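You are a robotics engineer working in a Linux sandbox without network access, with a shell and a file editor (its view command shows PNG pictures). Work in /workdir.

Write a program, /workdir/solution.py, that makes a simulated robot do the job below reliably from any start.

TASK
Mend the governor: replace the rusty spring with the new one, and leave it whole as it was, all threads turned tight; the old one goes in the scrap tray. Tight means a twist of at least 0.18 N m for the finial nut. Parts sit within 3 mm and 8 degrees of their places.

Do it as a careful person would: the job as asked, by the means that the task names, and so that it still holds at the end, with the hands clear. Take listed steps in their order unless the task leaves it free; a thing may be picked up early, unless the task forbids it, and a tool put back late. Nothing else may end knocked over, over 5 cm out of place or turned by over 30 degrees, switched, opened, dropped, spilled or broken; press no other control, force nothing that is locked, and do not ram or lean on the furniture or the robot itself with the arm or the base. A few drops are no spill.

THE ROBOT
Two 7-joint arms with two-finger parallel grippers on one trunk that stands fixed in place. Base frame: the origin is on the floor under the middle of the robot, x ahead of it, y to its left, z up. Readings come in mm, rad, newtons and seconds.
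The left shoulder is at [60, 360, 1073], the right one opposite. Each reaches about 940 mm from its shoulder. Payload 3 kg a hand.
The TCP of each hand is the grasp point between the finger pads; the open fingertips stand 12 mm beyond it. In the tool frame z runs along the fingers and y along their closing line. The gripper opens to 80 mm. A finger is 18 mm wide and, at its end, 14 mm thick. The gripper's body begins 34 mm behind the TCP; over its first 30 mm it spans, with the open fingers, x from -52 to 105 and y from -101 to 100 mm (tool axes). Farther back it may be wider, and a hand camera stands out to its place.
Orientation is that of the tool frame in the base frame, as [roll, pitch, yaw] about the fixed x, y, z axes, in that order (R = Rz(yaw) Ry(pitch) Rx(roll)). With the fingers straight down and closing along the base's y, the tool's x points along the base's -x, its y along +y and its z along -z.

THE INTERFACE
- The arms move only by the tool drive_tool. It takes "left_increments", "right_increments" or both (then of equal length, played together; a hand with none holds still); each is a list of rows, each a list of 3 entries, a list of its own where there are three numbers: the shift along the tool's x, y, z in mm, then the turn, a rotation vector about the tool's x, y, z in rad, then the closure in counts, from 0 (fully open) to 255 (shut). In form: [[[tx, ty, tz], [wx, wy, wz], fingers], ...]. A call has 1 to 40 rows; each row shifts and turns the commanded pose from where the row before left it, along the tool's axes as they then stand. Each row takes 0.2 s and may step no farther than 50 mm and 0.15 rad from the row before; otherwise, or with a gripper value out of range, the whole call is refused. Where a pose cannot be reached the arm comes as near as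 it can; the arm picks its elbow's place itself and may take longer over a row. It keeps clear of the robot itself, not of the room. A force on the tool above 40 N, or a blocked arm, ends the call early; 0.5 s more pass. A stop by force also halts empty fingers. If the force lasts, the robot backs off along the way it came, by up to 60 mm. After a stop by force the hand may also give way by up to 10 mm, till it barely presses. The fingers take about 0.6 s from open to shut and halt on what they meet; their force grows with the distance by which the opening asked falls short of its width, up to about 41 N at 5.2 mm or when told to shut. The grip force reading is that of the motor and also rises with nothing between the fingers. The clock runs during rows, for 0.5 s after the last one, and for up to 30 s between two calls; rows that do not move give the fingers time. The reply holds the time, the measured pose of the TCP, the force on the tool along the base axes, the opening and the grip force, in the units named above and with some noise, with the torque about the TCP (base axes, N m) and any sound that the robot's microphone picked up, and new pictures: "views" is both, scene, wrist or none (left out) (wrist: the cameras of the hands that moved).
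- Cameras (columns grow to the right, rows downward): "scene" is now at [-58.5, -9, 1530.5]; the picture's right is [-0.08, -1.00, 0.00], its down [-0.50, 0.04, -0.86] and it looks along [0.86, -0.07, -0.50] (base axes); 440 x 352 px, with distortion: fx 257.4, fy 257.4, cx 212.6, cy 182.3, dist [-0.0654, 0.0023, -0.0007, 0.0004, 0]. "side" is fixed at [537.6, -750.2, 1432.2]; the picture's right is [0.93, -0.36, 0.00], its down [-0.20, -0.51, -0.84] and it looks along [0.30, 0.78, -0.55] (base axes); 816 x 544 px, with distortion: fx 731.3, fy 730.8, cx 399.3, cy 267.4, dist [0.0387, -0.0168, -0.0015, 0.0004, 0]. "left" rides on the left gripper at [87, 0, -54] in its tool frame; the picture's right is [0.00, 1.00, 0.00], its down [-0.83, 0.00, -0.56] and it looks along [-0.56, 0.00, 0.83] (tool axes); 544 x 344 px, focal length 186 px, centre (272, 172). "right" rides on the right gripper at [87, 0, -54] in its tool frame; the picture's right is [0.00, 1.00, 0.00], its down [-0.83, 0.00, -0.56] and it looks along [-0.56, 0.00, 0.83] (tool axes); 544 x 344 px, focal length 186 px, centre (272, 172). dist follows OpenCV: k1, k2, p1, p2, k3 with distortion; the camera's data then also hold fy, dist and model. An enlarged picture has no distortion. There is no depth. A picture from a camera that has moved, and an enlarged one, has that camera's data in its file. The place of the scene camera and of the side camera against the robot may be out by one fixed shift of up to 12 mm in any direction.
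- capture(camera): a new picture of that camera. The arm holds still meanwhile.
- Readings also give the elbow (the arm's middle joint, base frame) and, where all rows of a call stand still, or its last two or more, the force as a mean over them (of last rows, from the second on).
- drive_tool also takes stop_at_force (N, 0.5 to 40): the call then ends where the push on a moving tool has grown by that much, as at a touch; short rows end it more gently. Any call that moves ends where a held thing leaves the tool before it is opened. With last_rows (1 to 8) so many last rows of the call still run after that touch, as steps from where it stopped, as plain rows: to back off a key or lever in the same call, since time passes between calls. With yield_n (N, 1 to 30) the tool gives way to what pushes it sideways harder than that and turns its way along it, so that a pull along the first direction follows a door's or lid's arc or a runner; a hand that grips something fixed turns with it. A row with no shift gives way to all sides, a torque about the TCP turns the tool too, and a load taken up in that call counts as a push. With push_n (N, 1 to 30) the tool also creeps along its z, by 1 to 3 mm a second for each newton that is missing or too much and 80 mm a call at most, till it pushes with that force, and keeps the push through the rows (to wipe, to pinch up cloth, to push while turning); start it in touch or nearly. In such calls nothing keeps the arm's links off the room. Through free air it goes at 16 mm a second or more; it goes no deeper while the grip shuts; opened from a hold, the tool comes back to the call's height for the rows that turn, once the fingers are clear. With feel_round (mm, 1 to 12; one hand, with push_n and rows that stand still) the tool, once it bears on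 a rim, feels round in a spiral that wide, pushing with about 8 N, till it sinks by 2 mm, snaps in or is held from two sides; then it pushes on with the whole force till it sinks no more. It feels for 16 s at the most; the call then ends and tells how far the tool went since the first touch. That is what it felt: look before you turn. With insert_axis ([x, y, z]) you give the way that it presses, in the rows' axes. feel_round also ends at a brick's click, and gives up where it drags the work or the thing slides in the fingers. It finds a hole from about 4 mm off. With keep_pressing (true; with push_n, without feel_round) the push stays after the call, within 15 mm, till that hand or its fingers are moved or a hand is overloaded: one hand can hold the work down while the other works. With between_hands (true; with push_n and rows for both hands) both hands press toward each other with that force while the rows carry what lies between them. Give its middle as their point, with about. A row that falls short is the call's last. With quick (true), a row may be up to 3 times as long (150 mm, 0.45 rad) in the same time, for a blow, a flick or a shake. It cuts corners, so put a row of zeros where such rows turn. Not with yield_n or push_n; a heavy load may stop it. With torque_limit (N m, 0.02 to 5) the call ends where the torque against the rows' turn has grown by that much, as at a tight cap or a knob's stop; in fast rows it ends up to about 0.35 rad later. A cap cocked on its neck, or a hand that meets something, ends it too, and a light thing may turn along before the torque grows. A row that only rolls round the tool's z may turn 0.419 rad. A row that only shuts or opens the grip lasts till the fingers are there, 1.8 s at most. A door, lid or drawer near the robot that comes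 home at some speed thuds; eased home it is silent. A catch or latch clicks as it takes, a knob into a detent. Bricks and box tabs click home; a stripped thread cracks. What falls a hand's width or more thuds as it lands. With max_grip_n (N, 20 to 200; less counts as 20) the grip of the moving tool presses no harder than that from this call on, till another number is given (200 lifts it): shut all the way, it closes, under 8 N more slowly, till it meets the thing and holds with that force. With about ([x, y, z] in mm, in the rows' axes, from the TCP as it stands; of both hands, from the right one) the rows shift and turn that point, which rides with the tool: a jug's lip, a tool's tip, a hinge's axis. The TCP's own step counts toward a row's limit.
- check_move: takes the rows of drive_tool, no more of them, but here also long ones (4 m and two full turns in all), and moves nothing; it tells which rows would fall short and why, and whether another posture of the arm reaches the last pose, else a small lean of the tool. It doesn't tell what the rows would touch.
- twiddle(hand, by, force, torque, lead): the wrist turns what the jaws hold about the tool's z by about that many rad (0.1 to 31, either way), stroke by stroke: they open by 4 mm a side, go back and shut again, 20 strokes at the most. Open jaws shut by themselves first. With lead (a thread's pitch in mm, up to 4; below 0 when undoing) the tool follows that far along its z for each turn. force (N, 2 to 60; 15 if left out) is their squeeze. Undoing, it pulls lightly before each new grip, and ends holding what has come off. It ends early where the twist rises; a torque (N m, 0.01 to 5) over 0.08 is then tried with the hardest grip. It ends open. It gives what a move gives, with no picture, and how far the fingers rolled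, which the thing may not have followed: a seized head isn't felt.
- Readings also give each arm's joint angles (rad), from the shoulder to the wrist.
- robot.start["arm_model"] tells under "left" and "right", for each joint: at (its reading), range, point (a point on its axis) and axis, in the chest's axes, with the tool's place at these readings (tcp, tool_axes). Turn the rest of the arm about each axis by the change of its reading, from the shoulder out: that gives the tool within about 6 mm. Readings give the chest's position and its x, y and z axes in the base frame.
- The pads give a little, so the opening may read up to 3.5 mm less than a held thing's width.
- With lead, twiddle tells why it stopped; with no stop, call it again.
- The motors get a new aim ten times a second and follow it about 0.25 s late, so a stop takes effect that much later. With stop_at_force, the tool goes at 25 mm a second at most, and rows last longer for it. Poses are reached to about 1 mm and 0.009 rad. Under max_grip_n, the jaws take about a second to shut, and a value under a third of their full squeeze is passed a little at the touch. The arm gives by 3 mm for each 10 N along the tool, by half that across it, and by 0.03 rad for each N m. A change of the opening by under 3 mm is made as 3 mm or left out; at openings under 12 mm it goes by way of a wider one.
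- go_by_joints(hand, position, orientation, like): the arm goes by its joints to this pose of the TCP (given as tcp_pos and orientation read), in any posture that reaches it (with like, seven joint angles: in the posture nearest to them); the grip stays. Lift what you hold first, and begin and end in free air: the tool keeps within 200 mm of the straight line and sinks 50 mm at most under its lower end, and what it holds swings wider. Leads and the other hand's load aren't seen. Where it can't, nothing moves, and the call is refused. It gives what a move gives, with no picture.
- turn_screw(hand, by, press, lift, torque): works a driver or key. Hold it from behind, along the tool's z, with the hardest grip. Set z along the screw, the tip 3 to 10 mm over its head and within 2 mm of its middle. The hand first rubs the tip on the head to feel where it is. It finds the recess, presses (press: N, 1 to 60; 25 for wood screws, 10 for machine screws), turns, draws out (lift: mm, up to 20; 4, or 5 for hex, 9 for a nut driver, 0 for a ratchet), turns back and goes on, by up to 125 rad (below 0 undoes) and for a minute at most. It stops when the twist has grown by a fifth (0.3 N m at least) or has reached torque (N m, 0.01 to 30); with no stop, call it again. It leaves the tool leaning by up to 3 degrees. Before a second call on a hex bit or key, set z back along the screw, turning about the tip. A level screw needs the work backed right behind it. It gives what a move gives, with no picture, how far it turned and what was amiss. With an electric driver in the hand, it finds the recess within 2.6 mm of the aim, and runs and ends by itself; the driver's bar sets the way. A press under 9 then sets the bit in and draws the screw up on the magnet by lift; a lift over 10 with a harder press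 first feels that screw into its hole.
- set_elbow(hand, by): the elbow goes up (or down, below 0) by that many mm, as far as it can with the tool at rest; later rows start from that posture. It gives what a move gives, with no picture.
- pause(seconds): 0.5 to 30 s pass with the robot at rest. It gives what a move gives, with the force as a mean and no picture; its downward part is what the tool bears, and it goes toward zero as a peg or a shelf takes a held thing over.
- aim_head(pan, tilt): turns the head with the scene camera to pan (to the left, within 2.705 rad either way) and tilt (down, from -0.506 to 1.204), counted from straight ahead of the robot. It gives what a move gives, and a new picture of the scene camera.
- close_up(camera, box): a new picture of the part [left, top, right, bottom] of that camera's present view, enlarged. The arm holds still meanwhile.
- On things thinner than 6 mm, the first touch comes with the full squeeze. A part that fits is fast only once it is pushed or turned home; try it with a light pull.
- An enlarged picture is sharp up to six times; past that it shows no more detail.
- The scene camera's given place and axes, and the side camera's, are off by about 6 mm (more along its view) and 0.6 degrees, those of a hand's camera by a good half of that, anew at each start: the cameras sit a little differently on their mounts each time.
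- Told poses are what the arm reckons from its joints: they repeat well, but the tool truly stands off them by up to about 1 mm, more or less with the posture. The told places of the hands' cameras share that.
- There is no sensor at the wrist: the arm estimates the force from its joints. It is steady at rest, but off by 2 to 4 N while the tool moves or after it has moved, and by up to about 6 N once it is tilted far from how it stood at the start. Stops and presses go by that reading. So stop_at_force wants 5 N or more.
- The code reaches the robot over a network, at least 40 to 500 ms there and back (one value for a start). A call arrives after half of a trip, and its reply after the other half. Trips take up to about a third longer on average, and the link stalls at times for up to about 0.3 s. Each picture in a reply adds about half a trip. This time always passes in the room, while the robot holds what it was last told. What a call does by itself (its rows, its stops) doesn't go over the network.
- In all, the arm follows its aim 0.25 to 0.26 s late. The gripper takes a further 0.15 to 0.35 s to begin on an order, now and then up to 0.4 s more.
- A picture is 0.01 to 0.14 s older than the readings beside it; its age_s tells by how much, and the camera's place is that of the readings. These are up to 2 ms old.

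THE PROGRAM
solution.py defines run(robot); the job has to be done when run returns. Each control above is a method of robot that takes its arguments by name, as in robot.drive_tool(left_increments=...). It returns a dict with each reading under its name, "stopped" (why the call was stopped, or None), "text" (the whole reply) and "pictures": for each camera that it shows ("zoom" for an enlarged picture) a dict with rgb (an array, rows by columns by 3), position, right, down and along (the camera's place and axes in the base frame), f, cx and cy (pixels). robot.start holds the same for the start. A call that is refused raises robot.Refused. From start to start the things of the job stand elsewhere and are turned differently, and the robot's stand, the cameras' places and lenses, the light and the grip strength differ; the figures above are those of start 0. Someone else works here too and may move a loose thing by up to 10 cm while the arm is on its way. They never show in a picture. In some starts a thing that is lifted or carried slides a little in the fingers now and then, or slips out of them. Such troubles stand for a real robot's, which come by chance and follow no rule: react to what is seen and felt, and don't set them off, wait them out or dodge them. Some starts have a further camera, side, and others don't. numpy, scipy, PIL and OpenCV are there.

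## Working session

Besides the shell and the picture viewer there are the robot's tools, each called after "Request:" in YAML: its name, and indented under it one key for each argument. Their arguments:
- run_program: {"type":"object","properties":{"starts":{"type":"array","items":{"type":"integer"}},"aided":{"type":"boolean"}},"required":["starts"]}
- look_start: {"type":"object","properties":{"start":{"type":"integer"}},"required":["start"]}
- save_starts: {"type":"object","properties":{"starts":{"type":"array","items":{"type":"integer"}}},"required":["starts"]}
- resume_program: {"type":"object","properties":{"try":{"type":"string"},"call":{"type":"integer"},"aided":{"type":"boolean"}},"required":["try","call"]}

Start 0 reads:
t: 0.0
left_tcp_pos: [486.7, 169.3, 1131.4]
left_orientation: [3.142, 0.0, 3.141]
left_contact_force: [0.1, 0.0, 0.1]
left_moment: [0.0, 0.01, 0.0]
left_grip_width: 80.0
left_grip_force: 0.1
left_joint angles: [0.258, -0.286, 0.147, 2.222, 0.044, 1.203, 0.384]
left_elbow: [46.0, 351.0, 1399.0]
right_tcp_pos: [506.4, -280.2, 1135.1]
right_orientation: [3.141, 0.0, 3.141]
right_contact_force: [0.0, 0.0, 0.0]
right_moment: [0.0, -0.01, -0.01]
right_grip_width: 80.0
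right_grip_force: 0.1
right_joint angles: [0.089, -0.328, 0.079, 2.253, 0.026, 1.215, 0.154]
right_elbow: [36.2, -356.0, 1399.1]
chest position: [-0.1, 0.1, 1073.1]
chest axes: [[1.0, 0.0, 0.0], [0.0, 1.0, 0.0], [0.0, 0.0, 1.0]]
head pan, tilt: [-0.084, 0.525]
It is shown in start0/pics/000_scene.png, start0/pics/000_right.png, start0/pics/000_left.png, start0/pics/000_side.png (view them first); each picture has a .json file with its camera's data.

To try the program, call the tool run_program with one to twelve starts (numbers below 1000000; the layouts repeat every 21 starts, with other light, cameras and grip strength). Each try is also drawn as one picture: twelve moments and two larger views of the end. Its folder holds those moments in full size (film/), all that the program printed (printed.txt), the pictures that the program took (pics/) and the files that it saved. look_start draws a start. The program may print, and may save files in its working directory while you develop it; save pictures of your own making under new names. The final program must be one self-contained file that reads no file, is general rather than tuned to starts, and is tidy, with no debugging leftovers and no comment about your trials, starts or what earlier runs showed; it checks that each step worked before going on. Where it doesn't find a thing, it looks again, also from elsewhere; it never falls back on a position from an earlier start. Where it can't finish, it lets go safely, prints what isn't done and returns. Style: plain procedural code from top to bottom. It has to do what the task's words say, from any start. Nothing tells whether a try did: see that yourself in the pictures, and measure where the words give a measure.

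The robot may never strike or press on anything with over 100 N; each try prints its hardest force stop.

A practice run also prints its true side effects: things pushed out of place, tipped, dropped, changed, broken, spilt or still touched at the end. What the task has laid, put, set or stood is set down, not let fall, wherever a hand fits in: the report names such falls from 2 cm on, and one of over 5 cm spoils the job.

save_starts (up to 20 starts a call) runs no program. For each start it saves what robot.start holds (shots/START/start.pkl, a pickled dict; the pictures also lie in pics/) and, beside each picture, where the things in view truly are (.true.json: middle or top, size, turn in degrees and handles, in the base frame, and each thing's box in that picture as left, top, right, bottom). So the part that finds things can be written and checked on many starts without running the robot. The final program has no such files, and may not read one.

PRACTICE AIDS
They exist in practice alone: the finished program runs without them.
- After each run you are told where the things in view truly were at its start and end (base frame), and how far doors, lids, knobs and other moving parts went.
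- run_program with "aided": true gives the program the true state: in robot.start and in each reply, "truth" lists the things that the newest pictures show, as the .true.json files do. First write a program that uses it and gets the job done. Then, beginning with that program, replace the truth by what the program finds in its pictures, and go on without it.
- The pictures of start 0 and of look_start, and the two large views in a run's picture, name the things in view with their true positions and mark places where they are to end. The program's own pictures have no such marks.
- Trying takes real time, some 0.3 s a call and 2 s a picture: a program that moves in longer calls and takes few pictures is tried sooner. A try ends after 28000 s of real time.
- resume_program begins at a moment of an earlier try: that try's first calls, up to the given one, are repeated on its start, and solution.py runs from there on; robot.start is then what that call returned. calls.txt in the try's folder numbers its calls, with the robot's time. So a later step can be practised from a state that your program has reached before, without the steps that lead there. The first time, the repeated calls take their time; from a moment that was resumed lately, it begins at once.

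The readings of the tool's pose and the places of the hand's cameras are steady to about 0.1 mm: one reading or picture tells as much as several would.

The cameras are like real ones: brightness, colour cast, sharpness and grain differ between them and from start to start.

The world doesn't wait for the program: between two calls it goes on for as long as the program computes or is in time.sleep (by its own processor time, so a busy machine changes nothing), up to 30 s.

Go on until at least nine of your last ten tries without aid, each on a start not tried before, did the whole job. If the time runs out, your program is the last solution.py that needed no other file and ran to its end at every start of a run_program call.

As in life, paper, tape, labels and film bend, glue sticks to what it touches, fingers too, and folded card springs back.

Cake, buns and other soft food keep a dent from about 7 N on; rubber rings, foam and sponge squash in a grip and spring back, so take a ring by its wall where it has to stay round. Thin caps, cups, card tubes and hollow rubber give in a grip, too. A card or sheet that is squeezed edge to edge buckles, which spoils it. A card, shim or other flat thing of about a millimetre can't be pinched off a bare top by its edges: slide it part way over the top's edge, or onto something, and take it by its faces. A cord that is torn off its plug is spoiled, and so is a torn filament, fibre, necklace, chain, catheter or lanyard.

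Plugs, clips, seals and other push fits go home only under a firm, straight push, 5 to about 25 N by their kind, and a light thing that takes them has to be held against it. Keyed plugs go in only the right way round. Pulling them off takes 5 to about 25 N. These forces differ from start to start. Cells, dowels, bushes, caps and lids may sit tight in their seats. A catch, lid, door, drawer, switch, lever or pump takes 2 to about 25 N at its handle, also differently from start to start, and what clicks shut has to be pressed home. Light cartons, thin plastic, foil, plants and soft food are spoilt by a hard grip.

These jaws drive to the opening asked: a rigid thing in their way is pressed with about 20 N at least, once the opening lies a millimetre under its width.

```bash
cd /workdir; ls -laR . | head -50; cat start0/pics/*.json; nproc; free -g; python3 -c "import cv2, numpy, scipy; print(cv2.__version__, numpy.__version__, scipy.__version__)"; pip list 2>/dev/null
```

```text
.:
total 16
drwxr-xr-x  4 agent agent 4096 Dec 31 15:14 .
drwxr-xr-x 22 root  root  4096 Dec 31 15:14 ..
drwxr-xr-x  2 agent agent 4096 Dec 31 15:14 pics
drwxr-xr-x  3 agent agent 4096 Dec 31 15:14 start0

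./pics:
total 8
drwxr-xr-x 2 agent agent 4096 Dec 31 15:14 .
drwxr-xr-x 4 agent agent 4096 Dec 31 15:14 ..

./start0:
total 12
drwxr-xr-x 3 agent agent 4096 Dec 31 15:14 .
drwxr-xr-x 4 agent agent 4096 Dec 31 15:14 ..
drwxr-xr-x 2 agent agent 4096 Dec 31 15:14 pics

./start0/pics:
total 1324
drwxr-xr-x 2 agent agent   4096 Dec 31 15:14 .
drwxr-xr-x 3 agent agent   4096 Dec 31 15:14 ..
-rw-r--r-- 1 agent agent    192 Jan  1  1970 000_left.json
-rw-r--r-- 1 agent agent 261615 Jan  1  1970 000_left.png
-rw-r--r-- 1 agent agent    195 Jan  1  1970 000_right.json
-rw-r--r-- 1 agent agent 247458 Jan  1  1970 000_right.png
-rw-r--r-- 1 agent agent    270 Jan  1  1970 000_scene.json
-rw-r--r-- 1 agent agent 199138 Jan  1  1970 000_scene.png
-rw-r--r-- 1 agent agent    274 Jan  1  1970 000_side.json
-rw-r--r-- 1 agent agent 615828 Jan  1  1970 000_side.png
{"position": [399.3, 169.1, 1184.1], "right": [0.0004, 1.0, 0.0012], "down": [0.8265, -0.001, 0.5628], "along": [0.5628, 0.0007, -0.8265], "f": 185.8, "cx": 272.0, "cy": 172.0, "age_s": 0.088}{"position": [420.4, -280.9, 1187.6], "right": [-0.0001, 1.0, 0.0005], "down": [0.8267, -0.0002, 0.5626], "along": [0.5626, 0.0005, -0.8267], "f": 185.8, "cx": 272.0, "cy": 172.0, "age_s": 0.097}{"position": [-58.5, -9.0, 1530.5], "right": [-0.0844, -0.9964, 0.0], "down": [-0.5, 0.0423, -0.865], "along": [0.8619, -0.073, -0.5017], "f": 257.4, "cx": 212.6, "cy": 182.3, "fy": 257.4, "dist": [-0.0654, 0.0023, -0.0007, 0.0004, 0], "model": "radial", "age_s": 0.105}{"position": [537.6, -750.2, 1432.2], "right": [0.9317, -0.3633, 0.0], "down": [-0.1987, -0.5095, -0.8372], "along": [0.3042, 0.78, -0.5469], "f": 731.3, "cx": 399.3, "cy": 267.4, "fy": 730.8, "dist": [0.0387, -0.0168, -0.0015, 0.0004, 0], "model": "radial", "age_s": 0.082}2
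               total        used        free      shared  buff/cache   available
Mem:               3           0           3           0           0           3
Swap:              0           0           0
4.12.0 2.3.5 1.16.1
```

View /workdir/start0/pics/000_scene.png

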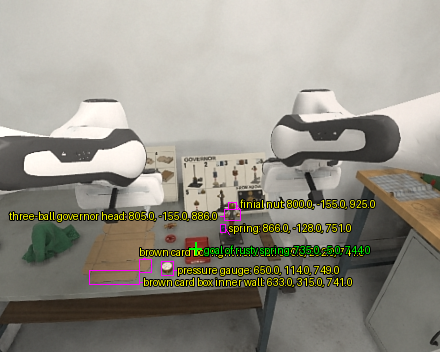

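View /workdir/start0/pics/000_right.png

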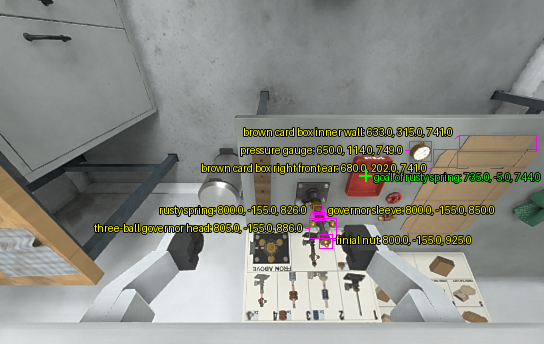

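View /workdir/start0/pics/000_left.png

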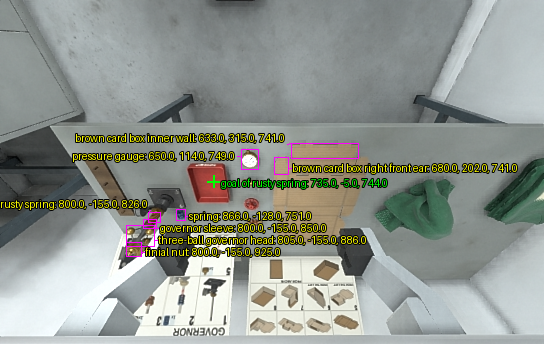

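View /workdir/start0/pics/000_side.png

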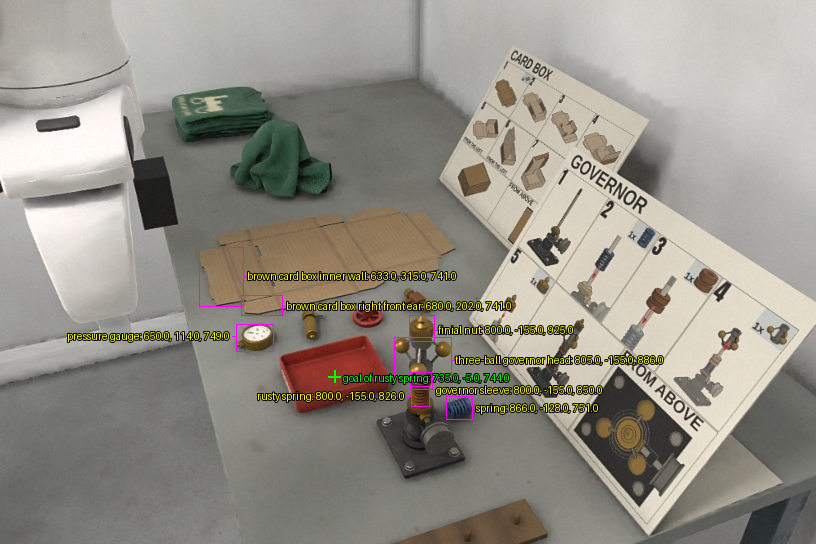

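Request:
save_starts:
  starts: [0,1,2,3,4,5,6,7,8,9,10,11,12,13,14,15,16,17,18,19]

```text
shots/0: start.pkl, pics/000_scene.true.json, pics/000_right.true.json, pics/000_left.true.json, pics/000_side.true.json
shots/1: start.pkl, pics/000_scene.true.json, pics/000_right.true.json, pics/000_left.true.json, pics/000_side.true.json
shots/2: start.pkl, pics/000_scene.true.json, pics/000_right.true.json, pics/000_left.true.json, pics/000_side.true.json
shots/3: start.pkl, pics/000_scene.true.json, pics/000_right.true.json, pics/000_left.true.json, pics/000_side.true.json
shots/4: start.pkl, pics/000_scene.true.json, pics/000_right.true.json, pics/000_left.true.json, pics/000_side.true.json
shots/5: start.pkl, pics/000_scene.true.json, pics/000_right.true.json, pics/000_left.true.json, pics/000_side.true.json
shots/6: start.pkl, pics/000_scene.true.json, pics/000_right.true.json, pics/000_left.true.json, pics/000_side.true.json
shots/7: start.pkl, pics/000_scene.true.json, pics/000_right.true.json, pics/000_left.true.json, pics/000_side.true.json
shots/8: start.pkl, pics/000_scene.true.json, pics/000_right.true.json, pics/000_left.true.json, pics/000_side.true.json
shots/9: start.pkl, pics/000_scene.true.json, pics/000_right.true.json, pics/000_left.true.json, pics/000_side.true.json
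shots/10: start.pkl, pics/000_scene.true.json, pics/000_right.true.json, pics/000_left.true.json, pics/000_side.true.json
shots/11: start.pkl, pics/000_scene.true.json, pics/000_right.true.json, pics/000_left.true.json, pics/000_side.true.json
shots/12: start.pkl, pics/000_scene.true.json, pics/000_right.true.json, pics/000_left.true.json, pics/000_side.true.json
shots/13: start.pkl, pics/000_scene.true.json, pics/000_right.true.json, pics/000_left.true.json, pics/000_side.true.json
shots/14: start.pkl, pics/000_scene.true.json, pics/000_right.true.json, pics/000_left.true.json, pics/000_side.true.json
shots/15: start.pkl, pics/000_scene.true.json, pics/000_right.true.json, pics/000_left.true.json, pics/000_side.true.json
shots/16: start.pkl, pics/000_scene.true.json, pics/000_right.true.json, pics/000_left.true.json, pics/000_side.true.json
shots/17: start.pkl, pics/000_scene.true.json, pics/000_right.true.json, pics/000_left.true.json, pics/000_side.true.json
shots/18: start.pkl, pics/000_scene.true.json, pics/000_right.true.json, pics/000_left.true.json, pics/000_side.true.json
shots/19: start.pkl, pics/000_scene.true.json, pics/000_right.true.json, pics/000_left.true.json, pics/000_side.true.json
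```

```bash
cd /workdir; ls -R shots/0; cat shots/0/pics/*.true.json; python3 -c "
import pickle
d=pickle.load(open('shots/0/start.pkl','rb'))
for k,v in d.items():
    if k=='pictures':
        for c,p in v.items(): print(c,{kk:(vv if kk!='rgb' else vv.shape) for kk,vv in p.items()})
    else: print(k,':',v)
"
```

```text
shots/0:
pics
start.pkl

shots/0/pics:
000_left.json
000_left.png
000_left.true.json
000_right.json
000_right.png
000_right.true.json
000_scene.json
000_scene.png
000_scene.true.json
000_side.json
000_side.png
000_side.true.json
{"time_s": 0.0, "things": [{"name": "spring", "centre": [866.0, -128.0, 751.0], "size": [22.0, 22.0, 28.0], "yaw": -88.0, "tilt": 90, "foot_top_z": [738.0, 764.0], "box": [176, 209, 185, 220]}, {"name": "governor sleeve", "centre": [800.0, -155.0, 850.0], "size": [26.0, 26.0, 20.0], "yaw": -90.0, "tilt": 0, "foot_top_z": [840.0, 860.0], "box": [143, 219, 156, 228]}, {"name": "three-ball governor head", "centre": [805.0, -155.0, 886.0], "size": [74.0, 64.0, 52.0], "yaw": -90.0, "tilt": 0, "foot_top_z": [860.0, 912.0], "box": [126, 225, 154, 246]}, {"name": "finial nut", "centre": [800.0, -155.0, 925.0], "size": [27.0, 27.0, 26.0], "yaw": -90.0, "tilt": 0, "foot_top_z": [912.0, 938.0], "box": [126, 242, 141, 256]}, {"name": "rusty spring", "centre": [800.0, -155.0, 826.0], "size": [22.0, 22.0, 28.0], "yaw": -90.0, "tilt": 0, "foot_top_z": [812.0, 840.0], "box": [148, 212, 160, 222]}, {"name": "scrap tray", "top": [735.0, -5.0, 744.0], "size": [88.0, 118.0], "yaw": -90.0}, {"name": "pressure gauge", "centre": [650.0, 114.0, 749.0], "size": [45.0, 54.0, 19.0], "yaw": -82.0, "tilt": 0, "foot_top_z": [740.0, 759.0], "box": [241, 149, 258, 169]}, {"name": "brown card box right front ear", "centre": [680.0, 202.0, 741.0], "handles":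 [[659.0, 206.0, 741.0]], "moves": "turns", "axis": [0.0, 1.0, 0.0], "pivot": [707.0, 201.0, 741.0], "now": -0.0, "shut_open": [90.0, 0.0], "box": [274, 157, 288, 174]}, {"name": "brown card box inner wall", "centre": [633.0, 315.0, 741.0], "handles": [[620.0, 315.0, 741.0]], "moves": "turns", "axis": [0.0, 1.0, 0.0], "pivot": [654.0, 315.0, 741.0], "now": 0.0, "shut_open": [90.0, 0.0], "box": [291, 143, 358, 158]}]}{"time_s": 0.0, "things": [{"name": "spring", "centre": [866.0, -128.0, 751.0], "size": [22.0, 22.0, 28.0], "yaw": -88.0, "tilt": 90, "foot_top_z": [738.0, 764.0]}, {"name": "governor sleeve", "centre": [800.0, -155.0, 850.0], "size": [26.0, 26.0, 20.0], "yaw": -90.0, "tilt": 0, "foot_top_z": [840.0, 860.0], "box": [314, 212, 324, 220]}, {"name": "three-ball governor head", "centre": [805.0, -155.0, 886.0], "size": [74.0, 64.0, 52.0], "yaw": -90.0, "tilt": 0, "foot_top_z": [860.0, 912.0], "box": [309, 218, 336, 238]}, {"name": "finial nut", "centre": [800.0, -155.0, 925.0], "size": [27.0, 27.0, 26.0], "yaw": -90.0, "tilt": 0, "foot_top_z": [912.0, 938.0], "box": [319, 234, 332, 248]}, {"name": "rusty spring", "centre": [800.0, -155.0, 826.0], "size": [22.0, 22.0, 28.0], "yaw": -90.0, "tilt": 0, "foot_top_z": [812.0, 840.0], "box": [313, 205, 322, 214]}, {"name": "scrap tray", "top": [735.0, -5.0, 744.0], "size": [88.0, 118.0], "yaw": -90.0}, {"name": "pressure gauge", "centre": [650.0, 114.0, 749.0], "size": [45.0, 54.0, 19.0], "yaw": -82.0, "tilt": 0, "foot_top_z": [740.0, 759.0], "box": [409, 141, 431, 161]}, {"name": "brown card box right front ear", "centre": [680.0, 202.0, 741.0], "handles": [[659.0, 206.0, 741.0]], "moves": "turns", "axis": [0.0, 1.0, 0.0], "pivot": [707.0, 201.0, 741.0], "now": -0.0, "shut_open": [90.0, 0.0], "box": [433, 149, 457, 167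]}, {"name": "brown card box inner wall", "centre": [633.0, 315.0, 741.0], "handles": [[620.0, 315.0, 741.0]], "moves": "turns", "axis": [0.0, 1.0, 0.0], "pivot": [654.0, 315.0, 741.0], "now": 0.0, "shut_open": [90.0, 0.0], "box": [459, 135, 536, 151]}]}{"time_s": 0.0, "things": [{"name": "spring", "centre": [866.0, -128.0, 751.0], "size": [22.0, 22.0, 28.0], "yaw": -88.0, "tilt": 90, "foot_top_z": [738.0, 764.0], "box": [220, 224, 225, 232]}, {"name": "governor sleeve", "centre": [800.0, -155.0, 850.0], "size": [26.0, 26.0, 20.0], "yaw": -90.0, "tilt": 0, "foot_top_z": [840.0, 860.0]}, {"name": "three-ball governor head", "centre": [805.0, -155.0, 886.0], "size": [74.0, 64.0, 52.0], "yaw": -90.0, "tilt": 0, "foot_top_z": [860.0, 912.0], "box": [224, 209, 240, 220]}, {"name": "finial nut", "centre": [800.0, -155.0, 925.0], "size": [27.0, 27.0, 26.0], "yaw": -90.0, "tilt": 0, "foot_top_z": [912.0, 938.0], "box": [228, 202, 236, 209]}, {"name": "rusty spring", "centre": [800.0, -155.0, 826.0], "size": [22.0, 22.0, 28.0], "yaw": -90.0, "tilt": 0, "foot_top_z": [812.0, 840.0]}, {"name": "scrap tray", "top": [735.0, -5.0, 744.0], "size": [88.0, 118.0], "yaw": -90.0}, {"name": "pressure gauge", "centre": [650.0, 114.0, 749.0], "size": [45.0, 54.0, 19.0], "yaw": -82.0, "tilt": 0, "foot_top_z": [740.0, 759.0], "box": [161, 261, 173, 275]}, {"name": "brown card box right front ear", "centre": [680.0, 202.0, 741.0], "handles": [[659.0, 206.0, 741.0]], "moves": "turns", "axis": [0.0, 1.0, 0.0], "pivot": [707.0, 201.0, 741.0], "now": -0.0, "shut_open": [90.0, 0.0], "box": [139, 259, 151, 272]}, {"name": "brown card box inner wall", "centre": [633.0, 315.0, 741.0], "handles": [[620.0, 315.0, 741.0]], "moves": "turns", "axis": [0.0, 1.0, 0.0], "pivot": [654.0, 315.0, 741.0], "now": 0.0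, "shut_open": [90.0, 0.0], "box": [89, 270, 139, 284]}]}{"time_s": 0.0, "things": [{"name": "spring", "centre": [866.0, -128.0, 751.0], "size": [22.0, 22.0, 28.0], "yaw": -88.0, "tilt": 90, "foot_top_z": [738.0, 764.0], "box": [446, 396, 472, 419]}, {"name": "governor sleeve", "centre": [800.0, -155.0, 850.0], "size": [26.0, 26.0, 20.0], "yaw": -90.0, "tilt": 0, "foot_top_z": [840.0, 860.0], "box": [410, 372, 432, 389]}, {"name": "three-ball governor head", "centre": [805.0, -155.0, 886.0], "size": [74.0, 64.0, 52.0], "yaw": -90.0, "tilt": 0, "foot_top_z": [860.0, 912.0], "box": [394, 337, 451, 380]}, {"name": "finial nut", "centre": [800.0, -155.0, 925.0], "size": [27.0, 27.0, 26.0], "yaw": -90.0, "tilt": 0, "foot_top_z": [912.0, 938.0], "box": [409, 315, 434, 341]}, {"name": "rusty spring", "centre": [800.0, -155.0, 826.0], "size": [22.0, 22.0, 28.0], "yaw": -90.0, "tilt": 0, "foot_top_z": [812.0, 840.0], "box": [411, 386, 429, 406]}, {"name": "scrap tray", "top": [735.0, -5.0, 744.0], "size": [88.0, 118.0], "yaw": -90.0}, {"name": "pressure gauge", "centre": [650.0, 114.0, 749.0], "size": [45.0, 54.0, 19.0], "yaw": -82.0, "tilt": 0, "foot_top_z": [740.0, 759.0], "box": [236, 324, 273, 351]}, {"name": "brown card box right front ear", "centre": [680.0, 202.0, 741.0], "handles": [[659.0, 206.0, 741.0]], "moves": "turns", "axis": [0.0, 1.0, 0.0], "pivot": [707.0, 201.0, 741.0], "now": -0.0, "shut_open": [90.0, 0.0], "box": [241, 295, 282, 315]}, {"name": "brown card box inner wall", "centre": [633.0, 315.0, 741.0], "handles": [[620.0, 315.0, 741.0]], "moves": "turns", "axis": [0.0, 1.0, 0.0], "pivot": [654.0, 315.0, 741.0], "now": 0.0, "shut_open": [90.0, 0.0], "box": [199, 247, 243, 306]}]}stopped : None
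text : t: 0.0
left_tcp_pos: [486.7, 169.3, 1131.4]
left_orientation: [3.142, 0.0, 3.141]
left_contact_force: [0.1, 0.0, 0.1]
left_moment: [0.0, 0.01, 0.0]
left_grip_width: 80.0
left_grip_force: 0.1
left_joint angles: [0.258, -0.286, 0.147, 2.222, 0.044, 1.203, 0.384]
left_elbow: [46.0, 351.0, 1399.0]
right_tcp_pos: [506.4, -280.2, 1135.1]
right_orientation: [3.141, 0.0, 3.141]
right_contact_force: [0.0, 0.0, 0.0]
right_moment: [0.0, -0.01, -0.01]
right_grip_width: 80.0
right_grip_force: 0.1
right_joint angles: [0.089, -0.328, 0.079, 2.253, 0.026, 1.215, 0.154]
right_elbow: [36.2, -356.0, 1399.1]
chest position: [-0.1, 0.1, 1073.1]
chest axes: [[1.0, 0.0, 0.0], [0.0, 1.0, 0.0], [0.0, 0.0, 1.0]]
head pan, tilt: [-0.084, 0.525]
t : 0.0
left_tcp_pos : [486.7, 169.3, 1131.4]
left_orientation : [3.142, 0.0, 3.141]
left_contact_force : [0.1, 0.0, 0.1]
left_moment : [0.0, 0.01, 0.0]
left_grip_width : 80.0
left_grip_force : 0.1
left_joint angles : [0.258, -0.286, 0.147, 2.222, 0.044, 1.203, 0.384]
left_elbow : [46.0, 351.0, 1399.0]
right_tcp_pos : [506.4, -280.2, 1135.1]
right_orientation : [3.141, 0.0, 3.141]
right_contact_force : [0.0, 0.0, 0.0]
right_moment : [0.0, -0.01, -0.01]
right_grip_width : 80.0
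right_grip_force : 0.1
right_joint angles : [0.089, -0.328, 0.079, 2.253, 0.026, 1.215, 0.154]
right_elbow : [36.2, -356.0, 1399.1]
chest position : [-0.1, 0.1, 1073.1]
chest axes : [[1.0, 0.0, 0.0], [0.0, 1.0, 0.0], [0.0, 0.0, 1.0]]
head pan, tilt : [-0.084, 0.525]
scene {'position': array([ -58.5,   -9. , 1530.5]), 'right': array([-0.0844, -0.9964,  0.    ]), 'down': array([-0.5   ,  0.0423, -0.865 ]), 'along': array([ 0.8619, -0.073 , -0.5017]), 'f': 257.4, 'cx': 212.6, 'cy': 182.3, 'fy': 257.4, 'dist': array([-0.0654,  0.0023, -0.0007,  0.0004,  0.    ]), 'model': 'radial', 'age_s': 0.105, 'rgb': (352, 440, 3)}
right {'position': array([ 420.4, -280.9, 1187.6]), 'right': array([-1.e-04,  1.e+00,  5.e-04]), 'down': array([ 8.267e-01, -2.000e-04,  5.626e-01]), 'along': array([ 5.626e-01,  5.000e-04, -8.267e-01]), 'f': 185.8, 'cx': 272.0, 'cy': 172.0, 'age_s': 0.097, 'rgb': (344, 544, 3)}
left {'position': array([ 399.3,  169.1, 1184.1]), 'right': array([4.0e-04, 1.0e+00, 1.2e-03]), 'down': array([ 0.8265, -0.001 ,  0.5628]), 'along': array([ 5.628e-01,  7.000e-04, -8.265e-01]), 'f': 185.8, 'cx': 272.0, 'cy': 172.0, 'age_s': 0.088, 'rgb': (344, 544, 3)}
side {'position': array([ 537.6, -750.2, 1432.2]), 'right': array([ 0.9317, -0.3633,  0.    ]), 'down': array([-0.1987, -0.5095, -0.8372]), 'along': array([ 0.3042,  0.78  , -0.5469]), 'f': 731.3, 'cx': 399.3, 'cy': 267.4, 'fy': 730.8, 'dist': array([ 0.0387, -0.0168, -0.0015,  0.0004,  0.    ]), 'model': 'radial', 'age_s': 0.082, 'rgb': (544, 816, 3)}
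arm_model : {'left': {'at': [0.25866, -0.28623, 0.14731, 2.22163, 0.04398, 1.20323, 0.38415], 'range': [[-2.86234, 2.86234], [-1.72788, 1.72788], [-2.86234, 2.86234], [0.10472, 3.03687], [-2.86234, 2.86234], [-0.57596, 3.12414], [-3.64774, 2.07694]], 'point': [[60.0, 360.0, 0.0], [60.0, 360.0, 0.0], [-26.3, 382.8, 303.1], [46.3, 351.1, 326.2], [404.7, 202.3, 265.3], [404.7, 202.3, 265.3], [486.3, 169.4, 158.3]], 'axis': [[0.0, 0.0, -1.0], [0.2558, 0.9667, 0.0], [0.273, -0.0722, -0.9593], [0.3891, 0.9203, 0.0414], [-0.8654, 0.3497, 0.359], [0.3748, 0.9271, 0.0004], [-0.0005, -0.0002, 1.0]], 'slides': [False, False, False, False, False, False, False], 'tcp': [486.4, 169.4, 58.3], 'tool_axes': [[-1.0, 0.0001, -0.0005], [0.0001, 1.0, 0.0002], [0.0005, 0.0002, -1.0]]}, 'right': {'at': [0.08884, -0.32742, 0.07906, 2.25339, 0.02688, 1.21475, 0.15411], 'range': [[-2.86234, 2.86234], [-1.72788, 1.72788], [-2.86234, 2.86234], [0.10472, 3.03687], [-2.86234, 2.86234], [-0.57596, 3.12414], [-3.64774, 2.07694]], 'point': [[60.0, -360.0, 0.0], [60.0, -360.0, 0.0], [-41.2, -369.0, 299.2], [35.8, -355.6, 325.7], [419.5, -293.7, 269.1], [419.5, -293.7, 269.1], [506.4, -280.1, 162.1]], 'axis': [[0.0, 0.0, 1.0], [-0.0888, 0.9961, 0.0], [-0.3203, -0.0285, 0.9469], [-0.163, 0.9863, -0.0254], [0.9261, 0.1441, -0.3486], [-0.1538, 0.9881, -0.0002], [0.0, -0.0002, -1.0]], 'slides': [False, False, False, False, False, False, False], 'tcp': [506.4, -280.2, 62.1], 'tool_axes': [[-1.0, -0.0003, 0.0], [-0.0003, 1.0, -0.0002], [0.0, -0.0002, -1.0]]}}
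```

Request:
save_starts:
  starts: [20]

```text
shots/20: start.pkl, pics/000_scene.true.json, pics/000_right.true.json, pics/000_left.true.json, pics/000_side.true.json
```

```bash
cd /workdir; mkdir -p dev; cat > dev/list.py <<'E'
import pickle, json, glob
for s in range(21):
    d=pickle.load(open(f'shots/{s}/start.pkl','rb'))
    th={}
    for f in glob.glob(f'shots/{s}/pics/*.true.json'):
        for t in json.load(open(f))['things']: th[t['name']]=t
    print('== start',s,list(d['pictures']),d['left_tcp_pos'],d['right_tcp_pos'],d['chest position'],d['head pan, tilt'])
    for n,t in th.items():
        if n.startswith('brown card'): continue
        print('   ',n,t.get('centre',t.get('top')),t.get('size'),t.get('yaw'),t.get('tilt'),t.get('foot_top_z'))
E
python3 dev/list.py; ls shots/*/pics/*.png | wc -l
```

```text
== start 0 ['scene', 'right', 'left', 'side'] [486.7, 169.3, 1131.4] [506.4, -280.2, 1135.1] [-0.1, 0.1, 1073.1] [-0.084, 0.525]
    spring [866.0, -128.0, 751.0] [22.0, 22.0, 28.0] -88.0 90 [738.0, 764.0]
    governor sleeve [800.0, -155.0, 850.0] [26.0, 26.0, 20.0] -90.0 0 [840.0, 860.0]
    three-ball governor head [805.0, -155.0, 886.0] [74.0, 64.0, 52.0] -90.0 0 [860.0, 912.0]
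    finial nut [800.0, -155.0, 925.0] [27.0, 27.0, 26.0] -90.0 0 [912.0, 938.0]
    rusty spring [800.0, -155.0, 826.0] [22.0, 22.0, 28.0] -90.0 0 [812.0, 840.0]
    scrap tray [735.0, -5.0, 744.0] [88.0, 118.0] -90.0 None None
    pressure gauge [650.0, 114.0, 749.0] [45.0, 54.0, 19.0] -82.0 0 [740.0, 759.0]
== start 1 ['scene', 'right', 'left', 'side'] [513.1, 89.4, 1130.4] [575.5, -343.8, 1197.0] [0.0, 0.1, 1073.1] [-0.136, 0.859]
    spring [498.0, 6.0, 754.0] [22.0, 22.0, 28.0] -159.0 0 [740.0, 768.0]
    governor sleeve [495.0, -100.0, 850.0] [26.0, 26.0, 20.0] -180.0 0 [840.0, 860.0]
    three-ball governor head [495.0, -105.0, 886.0] [74.0, 64.0, 52.0] -180.0 0 [860.0, 912.0]
    finial nut [495.0, -100.0, 925.0] [27.0, 27.0, 26.0] -180.0 0 [912.0, 938.0]
    rusty spring [495.0, -100.0, 826.0] [22.0, 22.0, 28.0] -180.0 0 [812.0, 840.0]
    scrap tray [645.0, -35.0, 752.0] [100.0, 130.0, 25.0] -180.0 0 [740.0, 765.0]
    leaflet [488.0, -432.0, 873.0] [420.0, 193.0, 265.0] -178.0 0 [740.0, 1005.0]
== start 2 ['scene', 'right', 'left', 'side'] [482.8, 49.0, 1200.4] [533.1, -405.0, 1205.5] [-0.1, -0.1, 1073.0] [-0.297, 0.859]
    spring [413.0, -196.0, 754.0] [22.0, 22.0, 28.0] 47.0 0 [740.0, 768.0]
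    governor sleeve [495.0, -150.0, 850.0] [26.0, 26.0, 20.0] -180.0 0 [840.0, 860.0]
    three-ball governor head [495.0, -155.0, 886.0] [74.0, 64.0, 52.0] -180.0 0 [860.0, 912.0]
    finial nut [495.0, -150.0, 925.0] [27.0, 27.0, 26.0] -180.0 0 [912.0, 938.0]
    rusty spring [495.0, -150.0, 826.0] [22.0, 22.0, 28.0] -180.0 0 [812.0, 840.0]
    scrap tray [645.0, -85.0, 744.0] [88.0, 118.0] -180.0 None None
    leaflet [502.0, -423.0, 873.0] [420.0, 193.0, 265.0] -177.0 0 [740.0, 1005.0]
== start 3 ['scene', 'right', 'left', 'side'] [536.9, 151.9, 1139.7] [560.6, -329.2, 1212.5] [0.0, -0.1, 1073.2] [-0.143, 0.852]
    spring [606.0, -161.0, 751.0] [22.0, 22.0, 28.0] 32.0 90 [736.0, 766.0]
    governor sleeve [545.0, -100.0, 850.0] [26.0, 26.0, 20.0] -180.0 0 [840.0, 860.0]
    three-ball governor head [545.0, -105.0, 886.0] [74.0, 64.0, 52.0] -180.0 0 [860.0, 912.0]
    finial nut [545.0, -100.0, 925.0] [27.0, 27.0, 26.0] -180.0 0 [912.0, 938.0]
    rusty spring [545.0, -100.0, 826.0] [22.0, 22.0, 28.0] -180.0 0 [812.0, 840.0]
    scrap tray [551.0, 23.0, 752.0] [100.0, 130.0, 25.0] 48.0 0 [740.0, 765.0]
    leaflet [551.0, -426.0, 873.0] [420.0, 193.0, 265.0] -177.0 0 [740.0, 1005.0]
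== start 4 ['scene', 'right', 'left', 'side'] [516.7, 233.1, 1146.4] [500.8, -191.0, 1154.6] [-0.1, 0.2, 1073.1] [0.14, 0.735]
    spring [656.0, -108.0, 754.0] [22.0, 22.0, 28.0] 171.0 0 [740.0, 768.0]
    governor sleeve [750.0, -5.0, 850.0] [26.0, 26.0, 20.0] -90.0 0 [840.0, 860.0]
    three-ball governor head [755.0, -5.0, 886.0] [74.0, 64.0, 52.0] -90.0 0 [860.0, 912.0]
    finial nut [750.0, -5.0, 925.0] [27.0, 27.0, 26.0] -90.0 0 [912.0, 938.0]
    rusty spring [750.0, -5.0, 826.0] [22.0, 22.0, 28.0] -90.0 0 [812.0, 840.0]
    scrap tray [685.0, 145.0, 752.0] [100.0, 130.0, 25.0] -90.0 0 [740.0, 765.0]
    pressure gauge [600.0, 264.0, 749.0] [45.0, 54.0, 19.0] -82.0 0 [740.0, 759.0]
    steam whistle [691.0, 263.0, 749.0] [60.0, 32.0, 18.0] -100.0 0 [740.0, 758.0]
== start 5 ['scene', 'right', 'left', 'side'] [333.3, 40.9, 1163.4] [488.2, -414.0, 1202.7] [0.1, -0.0, 1073.0] [0.047, 0.691]
    spring [463.0, -26.0, 754.0] [22.0, 22.0, 28.0] -175.0 0 [740.0, 768.0]
    governor sleeve [545.0, -200.0, 850.0] [26.0, 26.0, 20.0] -180.0 0 [840.0, 860.0]
    three-ball governor head [545.0, -205.0, 886.0] [74.0, 64.0, 52.0] -180.0 0 [860.0, 912.0]
    finial nut [545.0, -200.0, 925.0] [27.0, 27.0, 26.0] -180.0 0 [912.0, 938.0]
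    rusty spring [545.0, -200.0, 826.0] [22.0, 22.0, 28.0] -180.0 0 [812.0, 840.0]
    scrap tray [695.0, -135.0, 744.0] [88.0, 118.0] -180.0 None None
    leaflet [556.0, -454.0, 873.0] [420.0, 193.0, 265.0] -178.0 0 [740.0, 1005.0]
== start 6 ['scene', 'right', 'left', 'side'] [554.1, 250.2, 1215.7] [562.4, -326.6, 1158.4] [-0.0, -0.0, 1072.9] [-0.091, 0.843]
    spring [473.0, 2.0, 754.0] [22.0, 22.0, 28.0] -69.0 0 [740.0, 768.0]
    governor sleeve [545.0, -50.0, 850.0] [26.0, 26.0, 20.0] -180.0 0 [840.0, 860.0]
    three-ball governor head [545.0, -55.0, 886.0] [74.0, 64.0, 52.0] -180.0 0 [860.0, 912.0]
    finial nut [545.0, -50.0, 925.0] [27.0, 27.0, 26.0] -180.0 0 [912.0, 938.0]
    rusty spring [545.0, -50.0, 826.0] [22.0, 22.0, 28.0] -180.0 0 [812.0, 840.0]
    scrap tray [695.0, 15.0, 744.0] [88.0, 118.0] -180.0 None None
    leaflet [546.0, -268.0, 873.0] [420.0, 193.0, 265.0] -179.0 0 [740.0, 1005.0]
== start 7 ['scene', 'right', 'left', 'side'] [517.8, 99.0, 1134.4] [478.9, -331.9, 1202.2] [0.1, 0.1, 1072.9] [-0.147, 0.773]
    spring [633.0, -199.0, 754.0] [22.0, 22.0, 28.0] 123.0 0 [740.0, 768.0]
    governor sleeve [545.0, -100.0, 850.0] [26.0, 26.0, 20.0] -180.0 0 [840.0, 860.0]
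    three-ball governor head [545.0, -105.0, 886.0] [74.0, 64.0, 52.0] -180.0 0 [860.0, 912.0]
    finial nut [545.0, -100.0, 925.0] [27.0, 27.0, 26.0] -180.0 0 [912.0, 938.0]
    rusty spring [545.0, -100.0, 826.0] [22.0, 22.0, 28.0] -180.0 0 [812.0, 840.0]
    scrap tray [695.0, -35.0, 752.0] [100.0, 130.0, 25.0] -180.0 0 [740.0, 765.0]
    leaflet [550.0, -414.0, 873.0] [420.0, 193.0, 265.0] -176.0 0 [740.0, 1005.0]
    peg board [390.0, -65.0, 750.0] [50.0, 220.0, 20.0] -180.0 0 [740.0, 760.0]
== start 8 ['scene', 'right', 'left', 'side'] [486.1, 218.8, 1146.6] [525.0, -188.6, 1222.0] [0.0, 0.3, 1072.9] [-0.157, 0.869]
    spring [695.0, -99.0, 754.0] [22.0, 22.0, 28.0] -64.0 0 [740.0, 768.0]
    governor sleeve [750.0, -5.0, 850.0] [26.0, 26.0, 20.0] -90.0 0 [840.0, 860.0]
    three-ball governor head [755.0, -5.0, 886.0] [74.0, 64.0, 52.0] -90.0 0 [860.0, 912.0]
    finial nut [750.0, -5.0, 925.0] [27.0, 27.0, 26.0] -90.0 0 [912.0, 938.0]
    rusty spring [750.0, -5.0, 826.0] [22.0, 22.0, 28.0] -90.0 0 [812.0, 840.0]
    scrap tray [685.0, 145.0, 744.0] [88.0, 118.0] -90.0 None None
    pressure gauge [600.0, 264.0, 749.0] [45.0, 54.0, 19.0] -82.0 0 [740.0, 759.0]
    steam whistle [691.0, 263.0, 749.0] [60.0, 32.0, 18.0] -100.0 0 [740.0, 758.0]
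== start 9 ['scene', 'right', 'left', 'side'] [509.0, 151.3, 1134.9] [499.2, -301.2, 1206.4] [-0.0, 0.1, 1073.0] [-0.265, 0.834]
    spring [777.0, 5.0, 754.0] [22.0, 22.0, 28.0] -65.0 0 [740.0, 768.0]
    governor sleeve [750.0, -105.0, 850.0] [26.0, 26.0, 20.0] -90.0 0 [840.0, 860.0]
    three-ball governor head [755.0, -105.0, 886.0] [74.0, 64.0, 52.0] -90.0 0 [860.0, 912.0]
    finial nut [750.0, -105.0, 925.0] [27.0, 27.0, 26.0] -90.0 0 [912.0, 938.0]
    rusty spring [750.0, -105.0, 826.0] [22.0, 22.0, 28.0] -90.0 0 [812.0, 840.0]
    scrap tray [614.0, -129.0, 744.0] [88.0, 118.0] -6.0 None None
    pressure gauge [600.0, 164.0, 749.0] [45.0, 54.0, 19.0] -82.0 0 [740.0, 759.0]
    steam whistle [691.0, 164.0, 749.0] [60.0, 32.0, 18.0] -100.0 0 [740.0, 758.0]
== start 10 ['scene', 'right', 'left', 'side'] [543.9, 179.0, 1121.3] [422.8, -301.3, 1158.4] [-0.1, -0.0, 1072.9] [-0.03, 0.984]
    spring [459.0, -171.0, 754.0] [22.0, 22.0, 28.0] -156.0 0 [740.0, 768.0]
    governor sleeve [545.0, -100.0, 850.0] [26.0, 26.0, 20.0] -180.0 0 [840.0, 860.0]
    three-ball governor head [545.0, -105.0, 886.0] [74.0, 64.0, 52.0] -180.0 0 [860.0, 912.0]
    finial nut [545.0, -100.0, 925.0] [27.0, 27.0, 26.0] -180.0 0 [912.0, 938.0]
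    rusty spring [545.0, -100.0, 826.0] [22.0, 22.0, 28.0] -180.0 0 [812.0, 840.0]
    scrap tray [577.0, 3.0, 752.0] [100.0, 130.0, 25.0] -95.0 0 [740.0, 765.0]
    leaflet [546.0, -339.0, 873.0] [420.0, 193.0, 265.0] -178.0 0 [740.0, 1005.0]
== start 11 ['scene', 'right', 'left', 'side'] [484.4, 23.7, 1163.4] [491.5, -414.3, 1147.0] [-0.2, -0.0, 1073.2] [-0.154, 0.963]
    spring [245.0, -103.0, 754.0] [22.0, 22.0, 28.0] 144.0 0 [740.0, 768.0]
    governor sleeve [445.0, -200.0, 850.0] [26.0, 26.0, 20.0] -180.0 0 [840.0, 860.0]
    three-ball governor head [445.0, -205.0, 886.0] [74.0, 64.0, 52.0] -180.0 0 [860.0, 912.0]
    finial nut [445.0, -200.0, 925.0] [27.0, 27.0, 26.0] -180.0 0 [912.0, 938.0]
    rusty spring [445.0, -200.0, 826.0] [22.0, 22.0, 28.0] -180.0 0 [812.0, 840.0]
    scrap tray [402.0, -85.0, 752.0] [100.0, 130.0, 25.0] 6.0 0 [740.0, 765.0]
    leaflet [446.0, -492.0, 873.0] [420.0, 193.0, 265.0] -178.0 0 [740.0, 1005.0]
== start 12 ['scene', 'right', 'left', 'side'] [578.1, 210.3, 1198.4] [538.5, -190.2, 1203.6] [0.1, 0.1, 1072.8] [0.068, 0.707]
    spring [681.0, -125.0, 762.0] [22.0, 22.0, 28.0] -176.0 0 [748.0, 776.0]
    governor sleeve [750.0, -5.0, 850.0] [26.0, 26.0, 20.0] -90.0 0 [840.0, 860.0]
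    three-ball governor head [755.0, -5.0, 886.0] [74.0, 64.0, 52.0] -90.0 0 [860.0, 912.0]
    finial nut [750.0, -5.0, 925.0] [27.0, 27.0, 26.0] -90.0 0 [912.0, 938.0]
    rusty spring [750.0, -5.0, 826.0] [22.0, 22.0, 28.0] -90.0 0 [812.0, 840.0]
    scrap tray [685.0, 145.0, 744.0] [88.0, 118.0] -90.0 None None
== start 13 ['scene', 'right', 'left', 'side'] [547.6, 164.0, 1118.0] [501.0, -361.1, 1222.5] [0.1, 0.0, 1073.0] [-0.176, 0.911]
    spring [383.0, -11.0, 754.0] [22.0, 22.0, 28.0] -165.0 0 [740.0, 768.0]
    governor sleeve [445.0, -100.0, 850.0] [26.0, 26.0, 20.0] -180.0 0 [840.0, 860.0]
    three-ball governor head [445.0, -105.0, 886.0] [74.0, 64.0, 52.0] -180.0 0 [860.0, 912.0]
    finial nut [445.0, -100.0, 925.0] [27.0, 27.0, 26.0] -180.0 0 [912.0, 938.0]
    rusty spring [445.0, -100.0, 826.0] [22.0, 22.0, 28.0] -180.0 0 [812.0, 840.0]
    scrap tray [595.0, -35.0, 752.0] [100.0, 130.0, 25.0] -180.0 0 [740.0, 765.0]
    leaflet [445.0, -393.0, 873.0] [420.0, 193.0, 265.0] -174.0 0 [740.0, 1005.0]
    pressure gauge [714.0, 50.0, 749.0] [45.0, 54.0, 19.0] -172.0 0 [740.0, 759.0]
== start 14 ['scene', 'right', 'left', 'side'] [501.4, 151.2, 1173.0] [513.6, -289.4, 1152.4] [0.0, 0.0, 1073.1] [-0.094, 0.726]
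    spring [679.0, -54.0, 751.0] [22.0, 22.0, 28.0] 86.0 90 [738.0, 764.0]
    governor sleeve [750.0, -105.0, 850.0] [26.0, 26.0, 20.0] -90.0 0 [840.0, 860.0]
    three-ball governor head [755.0, -105.0, 886.0] [74.0, 64.0, 52.0] -90.0 0 [860.0, 912.0]
    finial nut [750.0, -105.0, 925.0] [27.0, 27.0, 26.0] -90.0 0 [912.0, 938.0]
    rusty spring [750.0, -105.0, 826.0] [22.0, 22.0, 28.0] -90.0 0 [812.0, 840.0]
    scrap tray [685.0, 45.0, 744.0] [88.0, 118.0] -90.0 None None
    pressure gauge [600.0, 164.0, 749.0] [45.0, 54.0, 19.0] -82.0 0 [740.0, 759.0]
== start 15 ['scene', 'right', 'left', 'side'] [599.2, 222.5, 1182.5] [485.6, -250.5, 1183.8] [0.1, -0.0, 1073.0] [0.014, 0.869]
    spring [420.0, -35.0, 762.0] [22.0, 22.0, 28.0] 45.0 0 [748.0, 776.0]
    governor sleeve [545.0, -100.0, 850.0] [26.0, 26.0, 20.0] -180.0 0 [840.0, 860.0]
    three-ball governor head [545.0, -105.0, 886.0] [74.0, 64.0, 52.0] -180.0 0 [860.0, 912.0]
    finial nut [545.0, -100.0, 925.0] [27.0, 27.0, 26.0] -180.0 0 [912.0, 938.0]
    rusty spring [545.0, -100.0, 826.0] [22.0, 22.0, 28.0] -180.0 0 [812.0, 840.0]
    scrap tray [695.0, -35.0, 744.0] [88.0, 118.0] -180.0 None None
    leaflet [548.0, -386.0, 873.0] [420.0, 193.0, 265.0] -178.0 0 [740.0, 1005.0]
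== start 16 ['scene', 'right', 'left', 'side'] [479.1, 322.6, 1172.7] [509.4, -104.6, 1140.8] [0.1, 0.1, 1072.7] [-0.072, 0.754]
    spring [638.0, -60.0, 751.0] [22.0, 22.0, 28.0] -48.0 90 [738.0, 764.0]
    governor sleeve [750.0, 95.0, 850.0] [26.0, 26.0, 20.0] -90.0 0 [840.0, 860.0]
    three-ball governor head [755.0, 95.0, 886.0] [74.0, 64.0, 52.0] -90.0 0 [860.0, 912.0]
    finial nut [750.0, 95.0, 925.0] [27.0, 27.0, 26.0] -90.0 0 [912.0, 938.0]
    rusty spring [750.0, 95.0, 826.0] [22.0, 22.0, 28.0] -90.0 0 [812.0, 840.0]
    scrap tray [620.0, 95.0, 744.0] [88.0, 118.0] -7.0 None None
    pressure gauge [600.0, 364.0, 749.0] [45.0, 54.0, 19.0] -82.0 0 [740.0, 759.0]
== start 17 ['scene', 'right', 'left', 'side'] [520.3, 138.4, 1217.2] [457.4, -242.8, 1139.8] [0.0, 0.0, 1072.9] [-0.073, 0.808]
    spring [649.0, -130.0, 754.0] [22.0, 22.0, 28.0] 32.0 0 [740.0, 768.0]
    governor sleeve [545.0, -100.0, 850.0] [26.0, 26.0, 20.0] -180.0 0 [840.0, 860.0]
    three-ball governor head [545.0, -105.0, 886.0] [74.0, 64.0, 52.0] -180.0 0 [860.0, 912.0]
    finial nut [545.0, -100.0, 925.0] [27.0, 27.0, 26.0] -180.0 0 [912.0, 938.0]
    rusty spring [545.0, -100.0, 826.0] [22.0, 22.0, 28.0] -180.0 0 [812.0, 840.0]
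    scrap tray [577.0, 4.0, 744.0] [88.0, 118.0] -98.0 None None
    leaflet [556.0, -355.0, 873.0] [420.0, 193.0, 265.0] 178.0 0 [740.0, 1005.0]
    peg board [390.0, -65.0, 750.0] [50.0, 220.0, 20.0] -180.0 0 [740.0, 760.0]
== start 18 ['scene', 'right', 'left', 'side'] [626.5, 261.0, 1169.5] [469.8, -252.1, 1168.9] [0.0, -0.0, 1073.1] [-0.232, 0.719]
    spring [738.0, 29.0, 762.0] [22.0, 22.0, 28.0] 31.0 0 [748.0, 776.0]
    governor sleeve [750.0, -5.0, 850.0] [26.0, 26.0, 20.0] -90.0 0 [840.0, 860.0]
    three-ball governor head [755.0, -5.0, 886.0] [74.0, 64.0, 52.0] -90.0 0 [860.0, 912.0]
    finial nut [750.0, -5.0, 925.0] [27.0, 27.0, 26.0] -90.0 0 [912.0, 938.0]
    rusty spring [750.0, -5.0, 826.0] [22.0, 22.0, 28.0] -90.0 0 [812.0, 840.0]
    scrap tray [615.0, -8.0, 744.0] [88.0, 118.0] -165.0 None None
    pressure gauge [600.0, 264.0, 749.0] [45.0, 54.0, 19.0] -82.0 0 [740.0, 759.0]
    steam whistle [691.0, 263.0, 749.0] [60.0, 32.0, 18.0] -100.0 0 [740.0, 758.0]
    red handwheel [775.0, 260.0, 749.0] [47.0, 47.0, 18.0] -90.0 0 [740.0, 758.0]
== start 19 ['scene', 'right', 'left', 'side'] [603.8, 327.8, 1138.0] [516.0, -158.4, 1196.9] [0.1, 0.2, 1073.0] [-0.005, 0.737]
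    spring [562.0, -50.0, 754.0] [22.0, 22.0, 28.0] 109.0 0 [740.0, 768.0]
    governor sleeve [750.0, -5.0, 850.0] [26.0, 26.0, 20.0] -90.0 0 [840.0, 860.0]
    three-ball governor head [755.0, -5.0, 886.0] [74.0, 64.0, 52.0] -90.0 0 [860.0, 912.0]
    finial nut [750.0, -5.0, 925.0] [27.0, 27.0, 26.0] -90.0 0 [912.0, 938.0]
    rusty spring [750.0, -5.0, 826.0] [22.0, 22.0, 28.0] -90.0 0 [812.0, 840.0]
    scrap tray [685.0, 145.0, 752.0] [100.0, 130.0, 25.0] -90.0 0 [740.0, 765.0]
    pressure gauge [600.0, 264.0, 749.0] [45.0, 54.0, 19.0] -82.0 0 [740.0, 759.0]
    steam whistle [691.0, 263.0, 749.0] [60.0, 32.0, 18.0] -100.0 0 [740.0, 758.0]
    red handwheel [775.0, 260.0, 749.0] [47.0, 47.0, 18.0] -90.0 0 [740.0, 758.0]
== start 20 ['scene', 'right', 'left', 'side'] [427.5, 311.4, 1148.2] [634.8, -92.0, 1163.2] [-0.1, 0.0, 1073.1] [0.258, 0.747]
    spring [659.0, 31.0, 762.0] [22.0, 22.0, 28.0] 94.0 0 [748.0, 776.0]
    governor sleeve [750.0, 195.0, 850.0] [26.0, 26.0, 20.0] -90.0 0 [840.0, 860.0]
    three-ball governor head [755.0, 195.0, 886.0] [74.0, 64.0, 52.0] -90.0 0 [860.0, 912.0]
    finial nut [750.0, 195.0, 925.0] [27.0, 27.0, 26.0] -90.0 0 [912.0, 938.0]
    rusty spring [750.0, 195.0, 826.0] [22.0, 22.0, 28.0] -90.0 0 [812.0, 840.0]
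    scrap tray [639.0, 171.0, 744.0] [88.0, 118.0] 98.0 None None
    peg board [693.0, 50.0, 750.0] [50.0, 220.0, 20.0] -89.0 0 [740.0, 760.0]
84
```

```bash
cd /workdir; cat > dev/mont.py <<'E'
import pickle, sys, numpy as np, cv2
cam=sys.argv[1]; out=sys.argv[2]; ss=[int(a) for a in sys.argv[4:]]; nc=int(sys.argv[3])
ims=[]
for s in ss:
    d=pickle.load(open(f'shots/{s}/start.pkl','rb'))
    im=d['pictures'][cam]['rgb'][:,:,::-1].copy()
    cv2.putText(im,str(s),(5,25),0,0.9,(0,0,255),2)
    ims.append(im)
H=max(i.shape[0] for i in ims); W=max(i.shape[1] for i in ims)
ims=[cv2.copyMakeBorder(i,0,H-i.shape[0],0,W-i.shape[1],0) for i in ims]
while len(ims)%nc: ims.append(np.zeros_like(ims[0]))
cv2.imwrite(out,np.vstack([np.hstack(ims[i:i+nc]) for i in range(0,len(ims),nc)]))
E
mkdir -p v; python3 dev/mont.py side v/side_a.png 2 0 1 2 3 4 5;python3 dev/mont.py side v/side_b.png 2 7 11 12 15 18 20; python3 dev/mont.py scene v/scene_a.png 4 0 1 2 3 4 5 6 7 8 9 10 11
```

```text
(no output)
```

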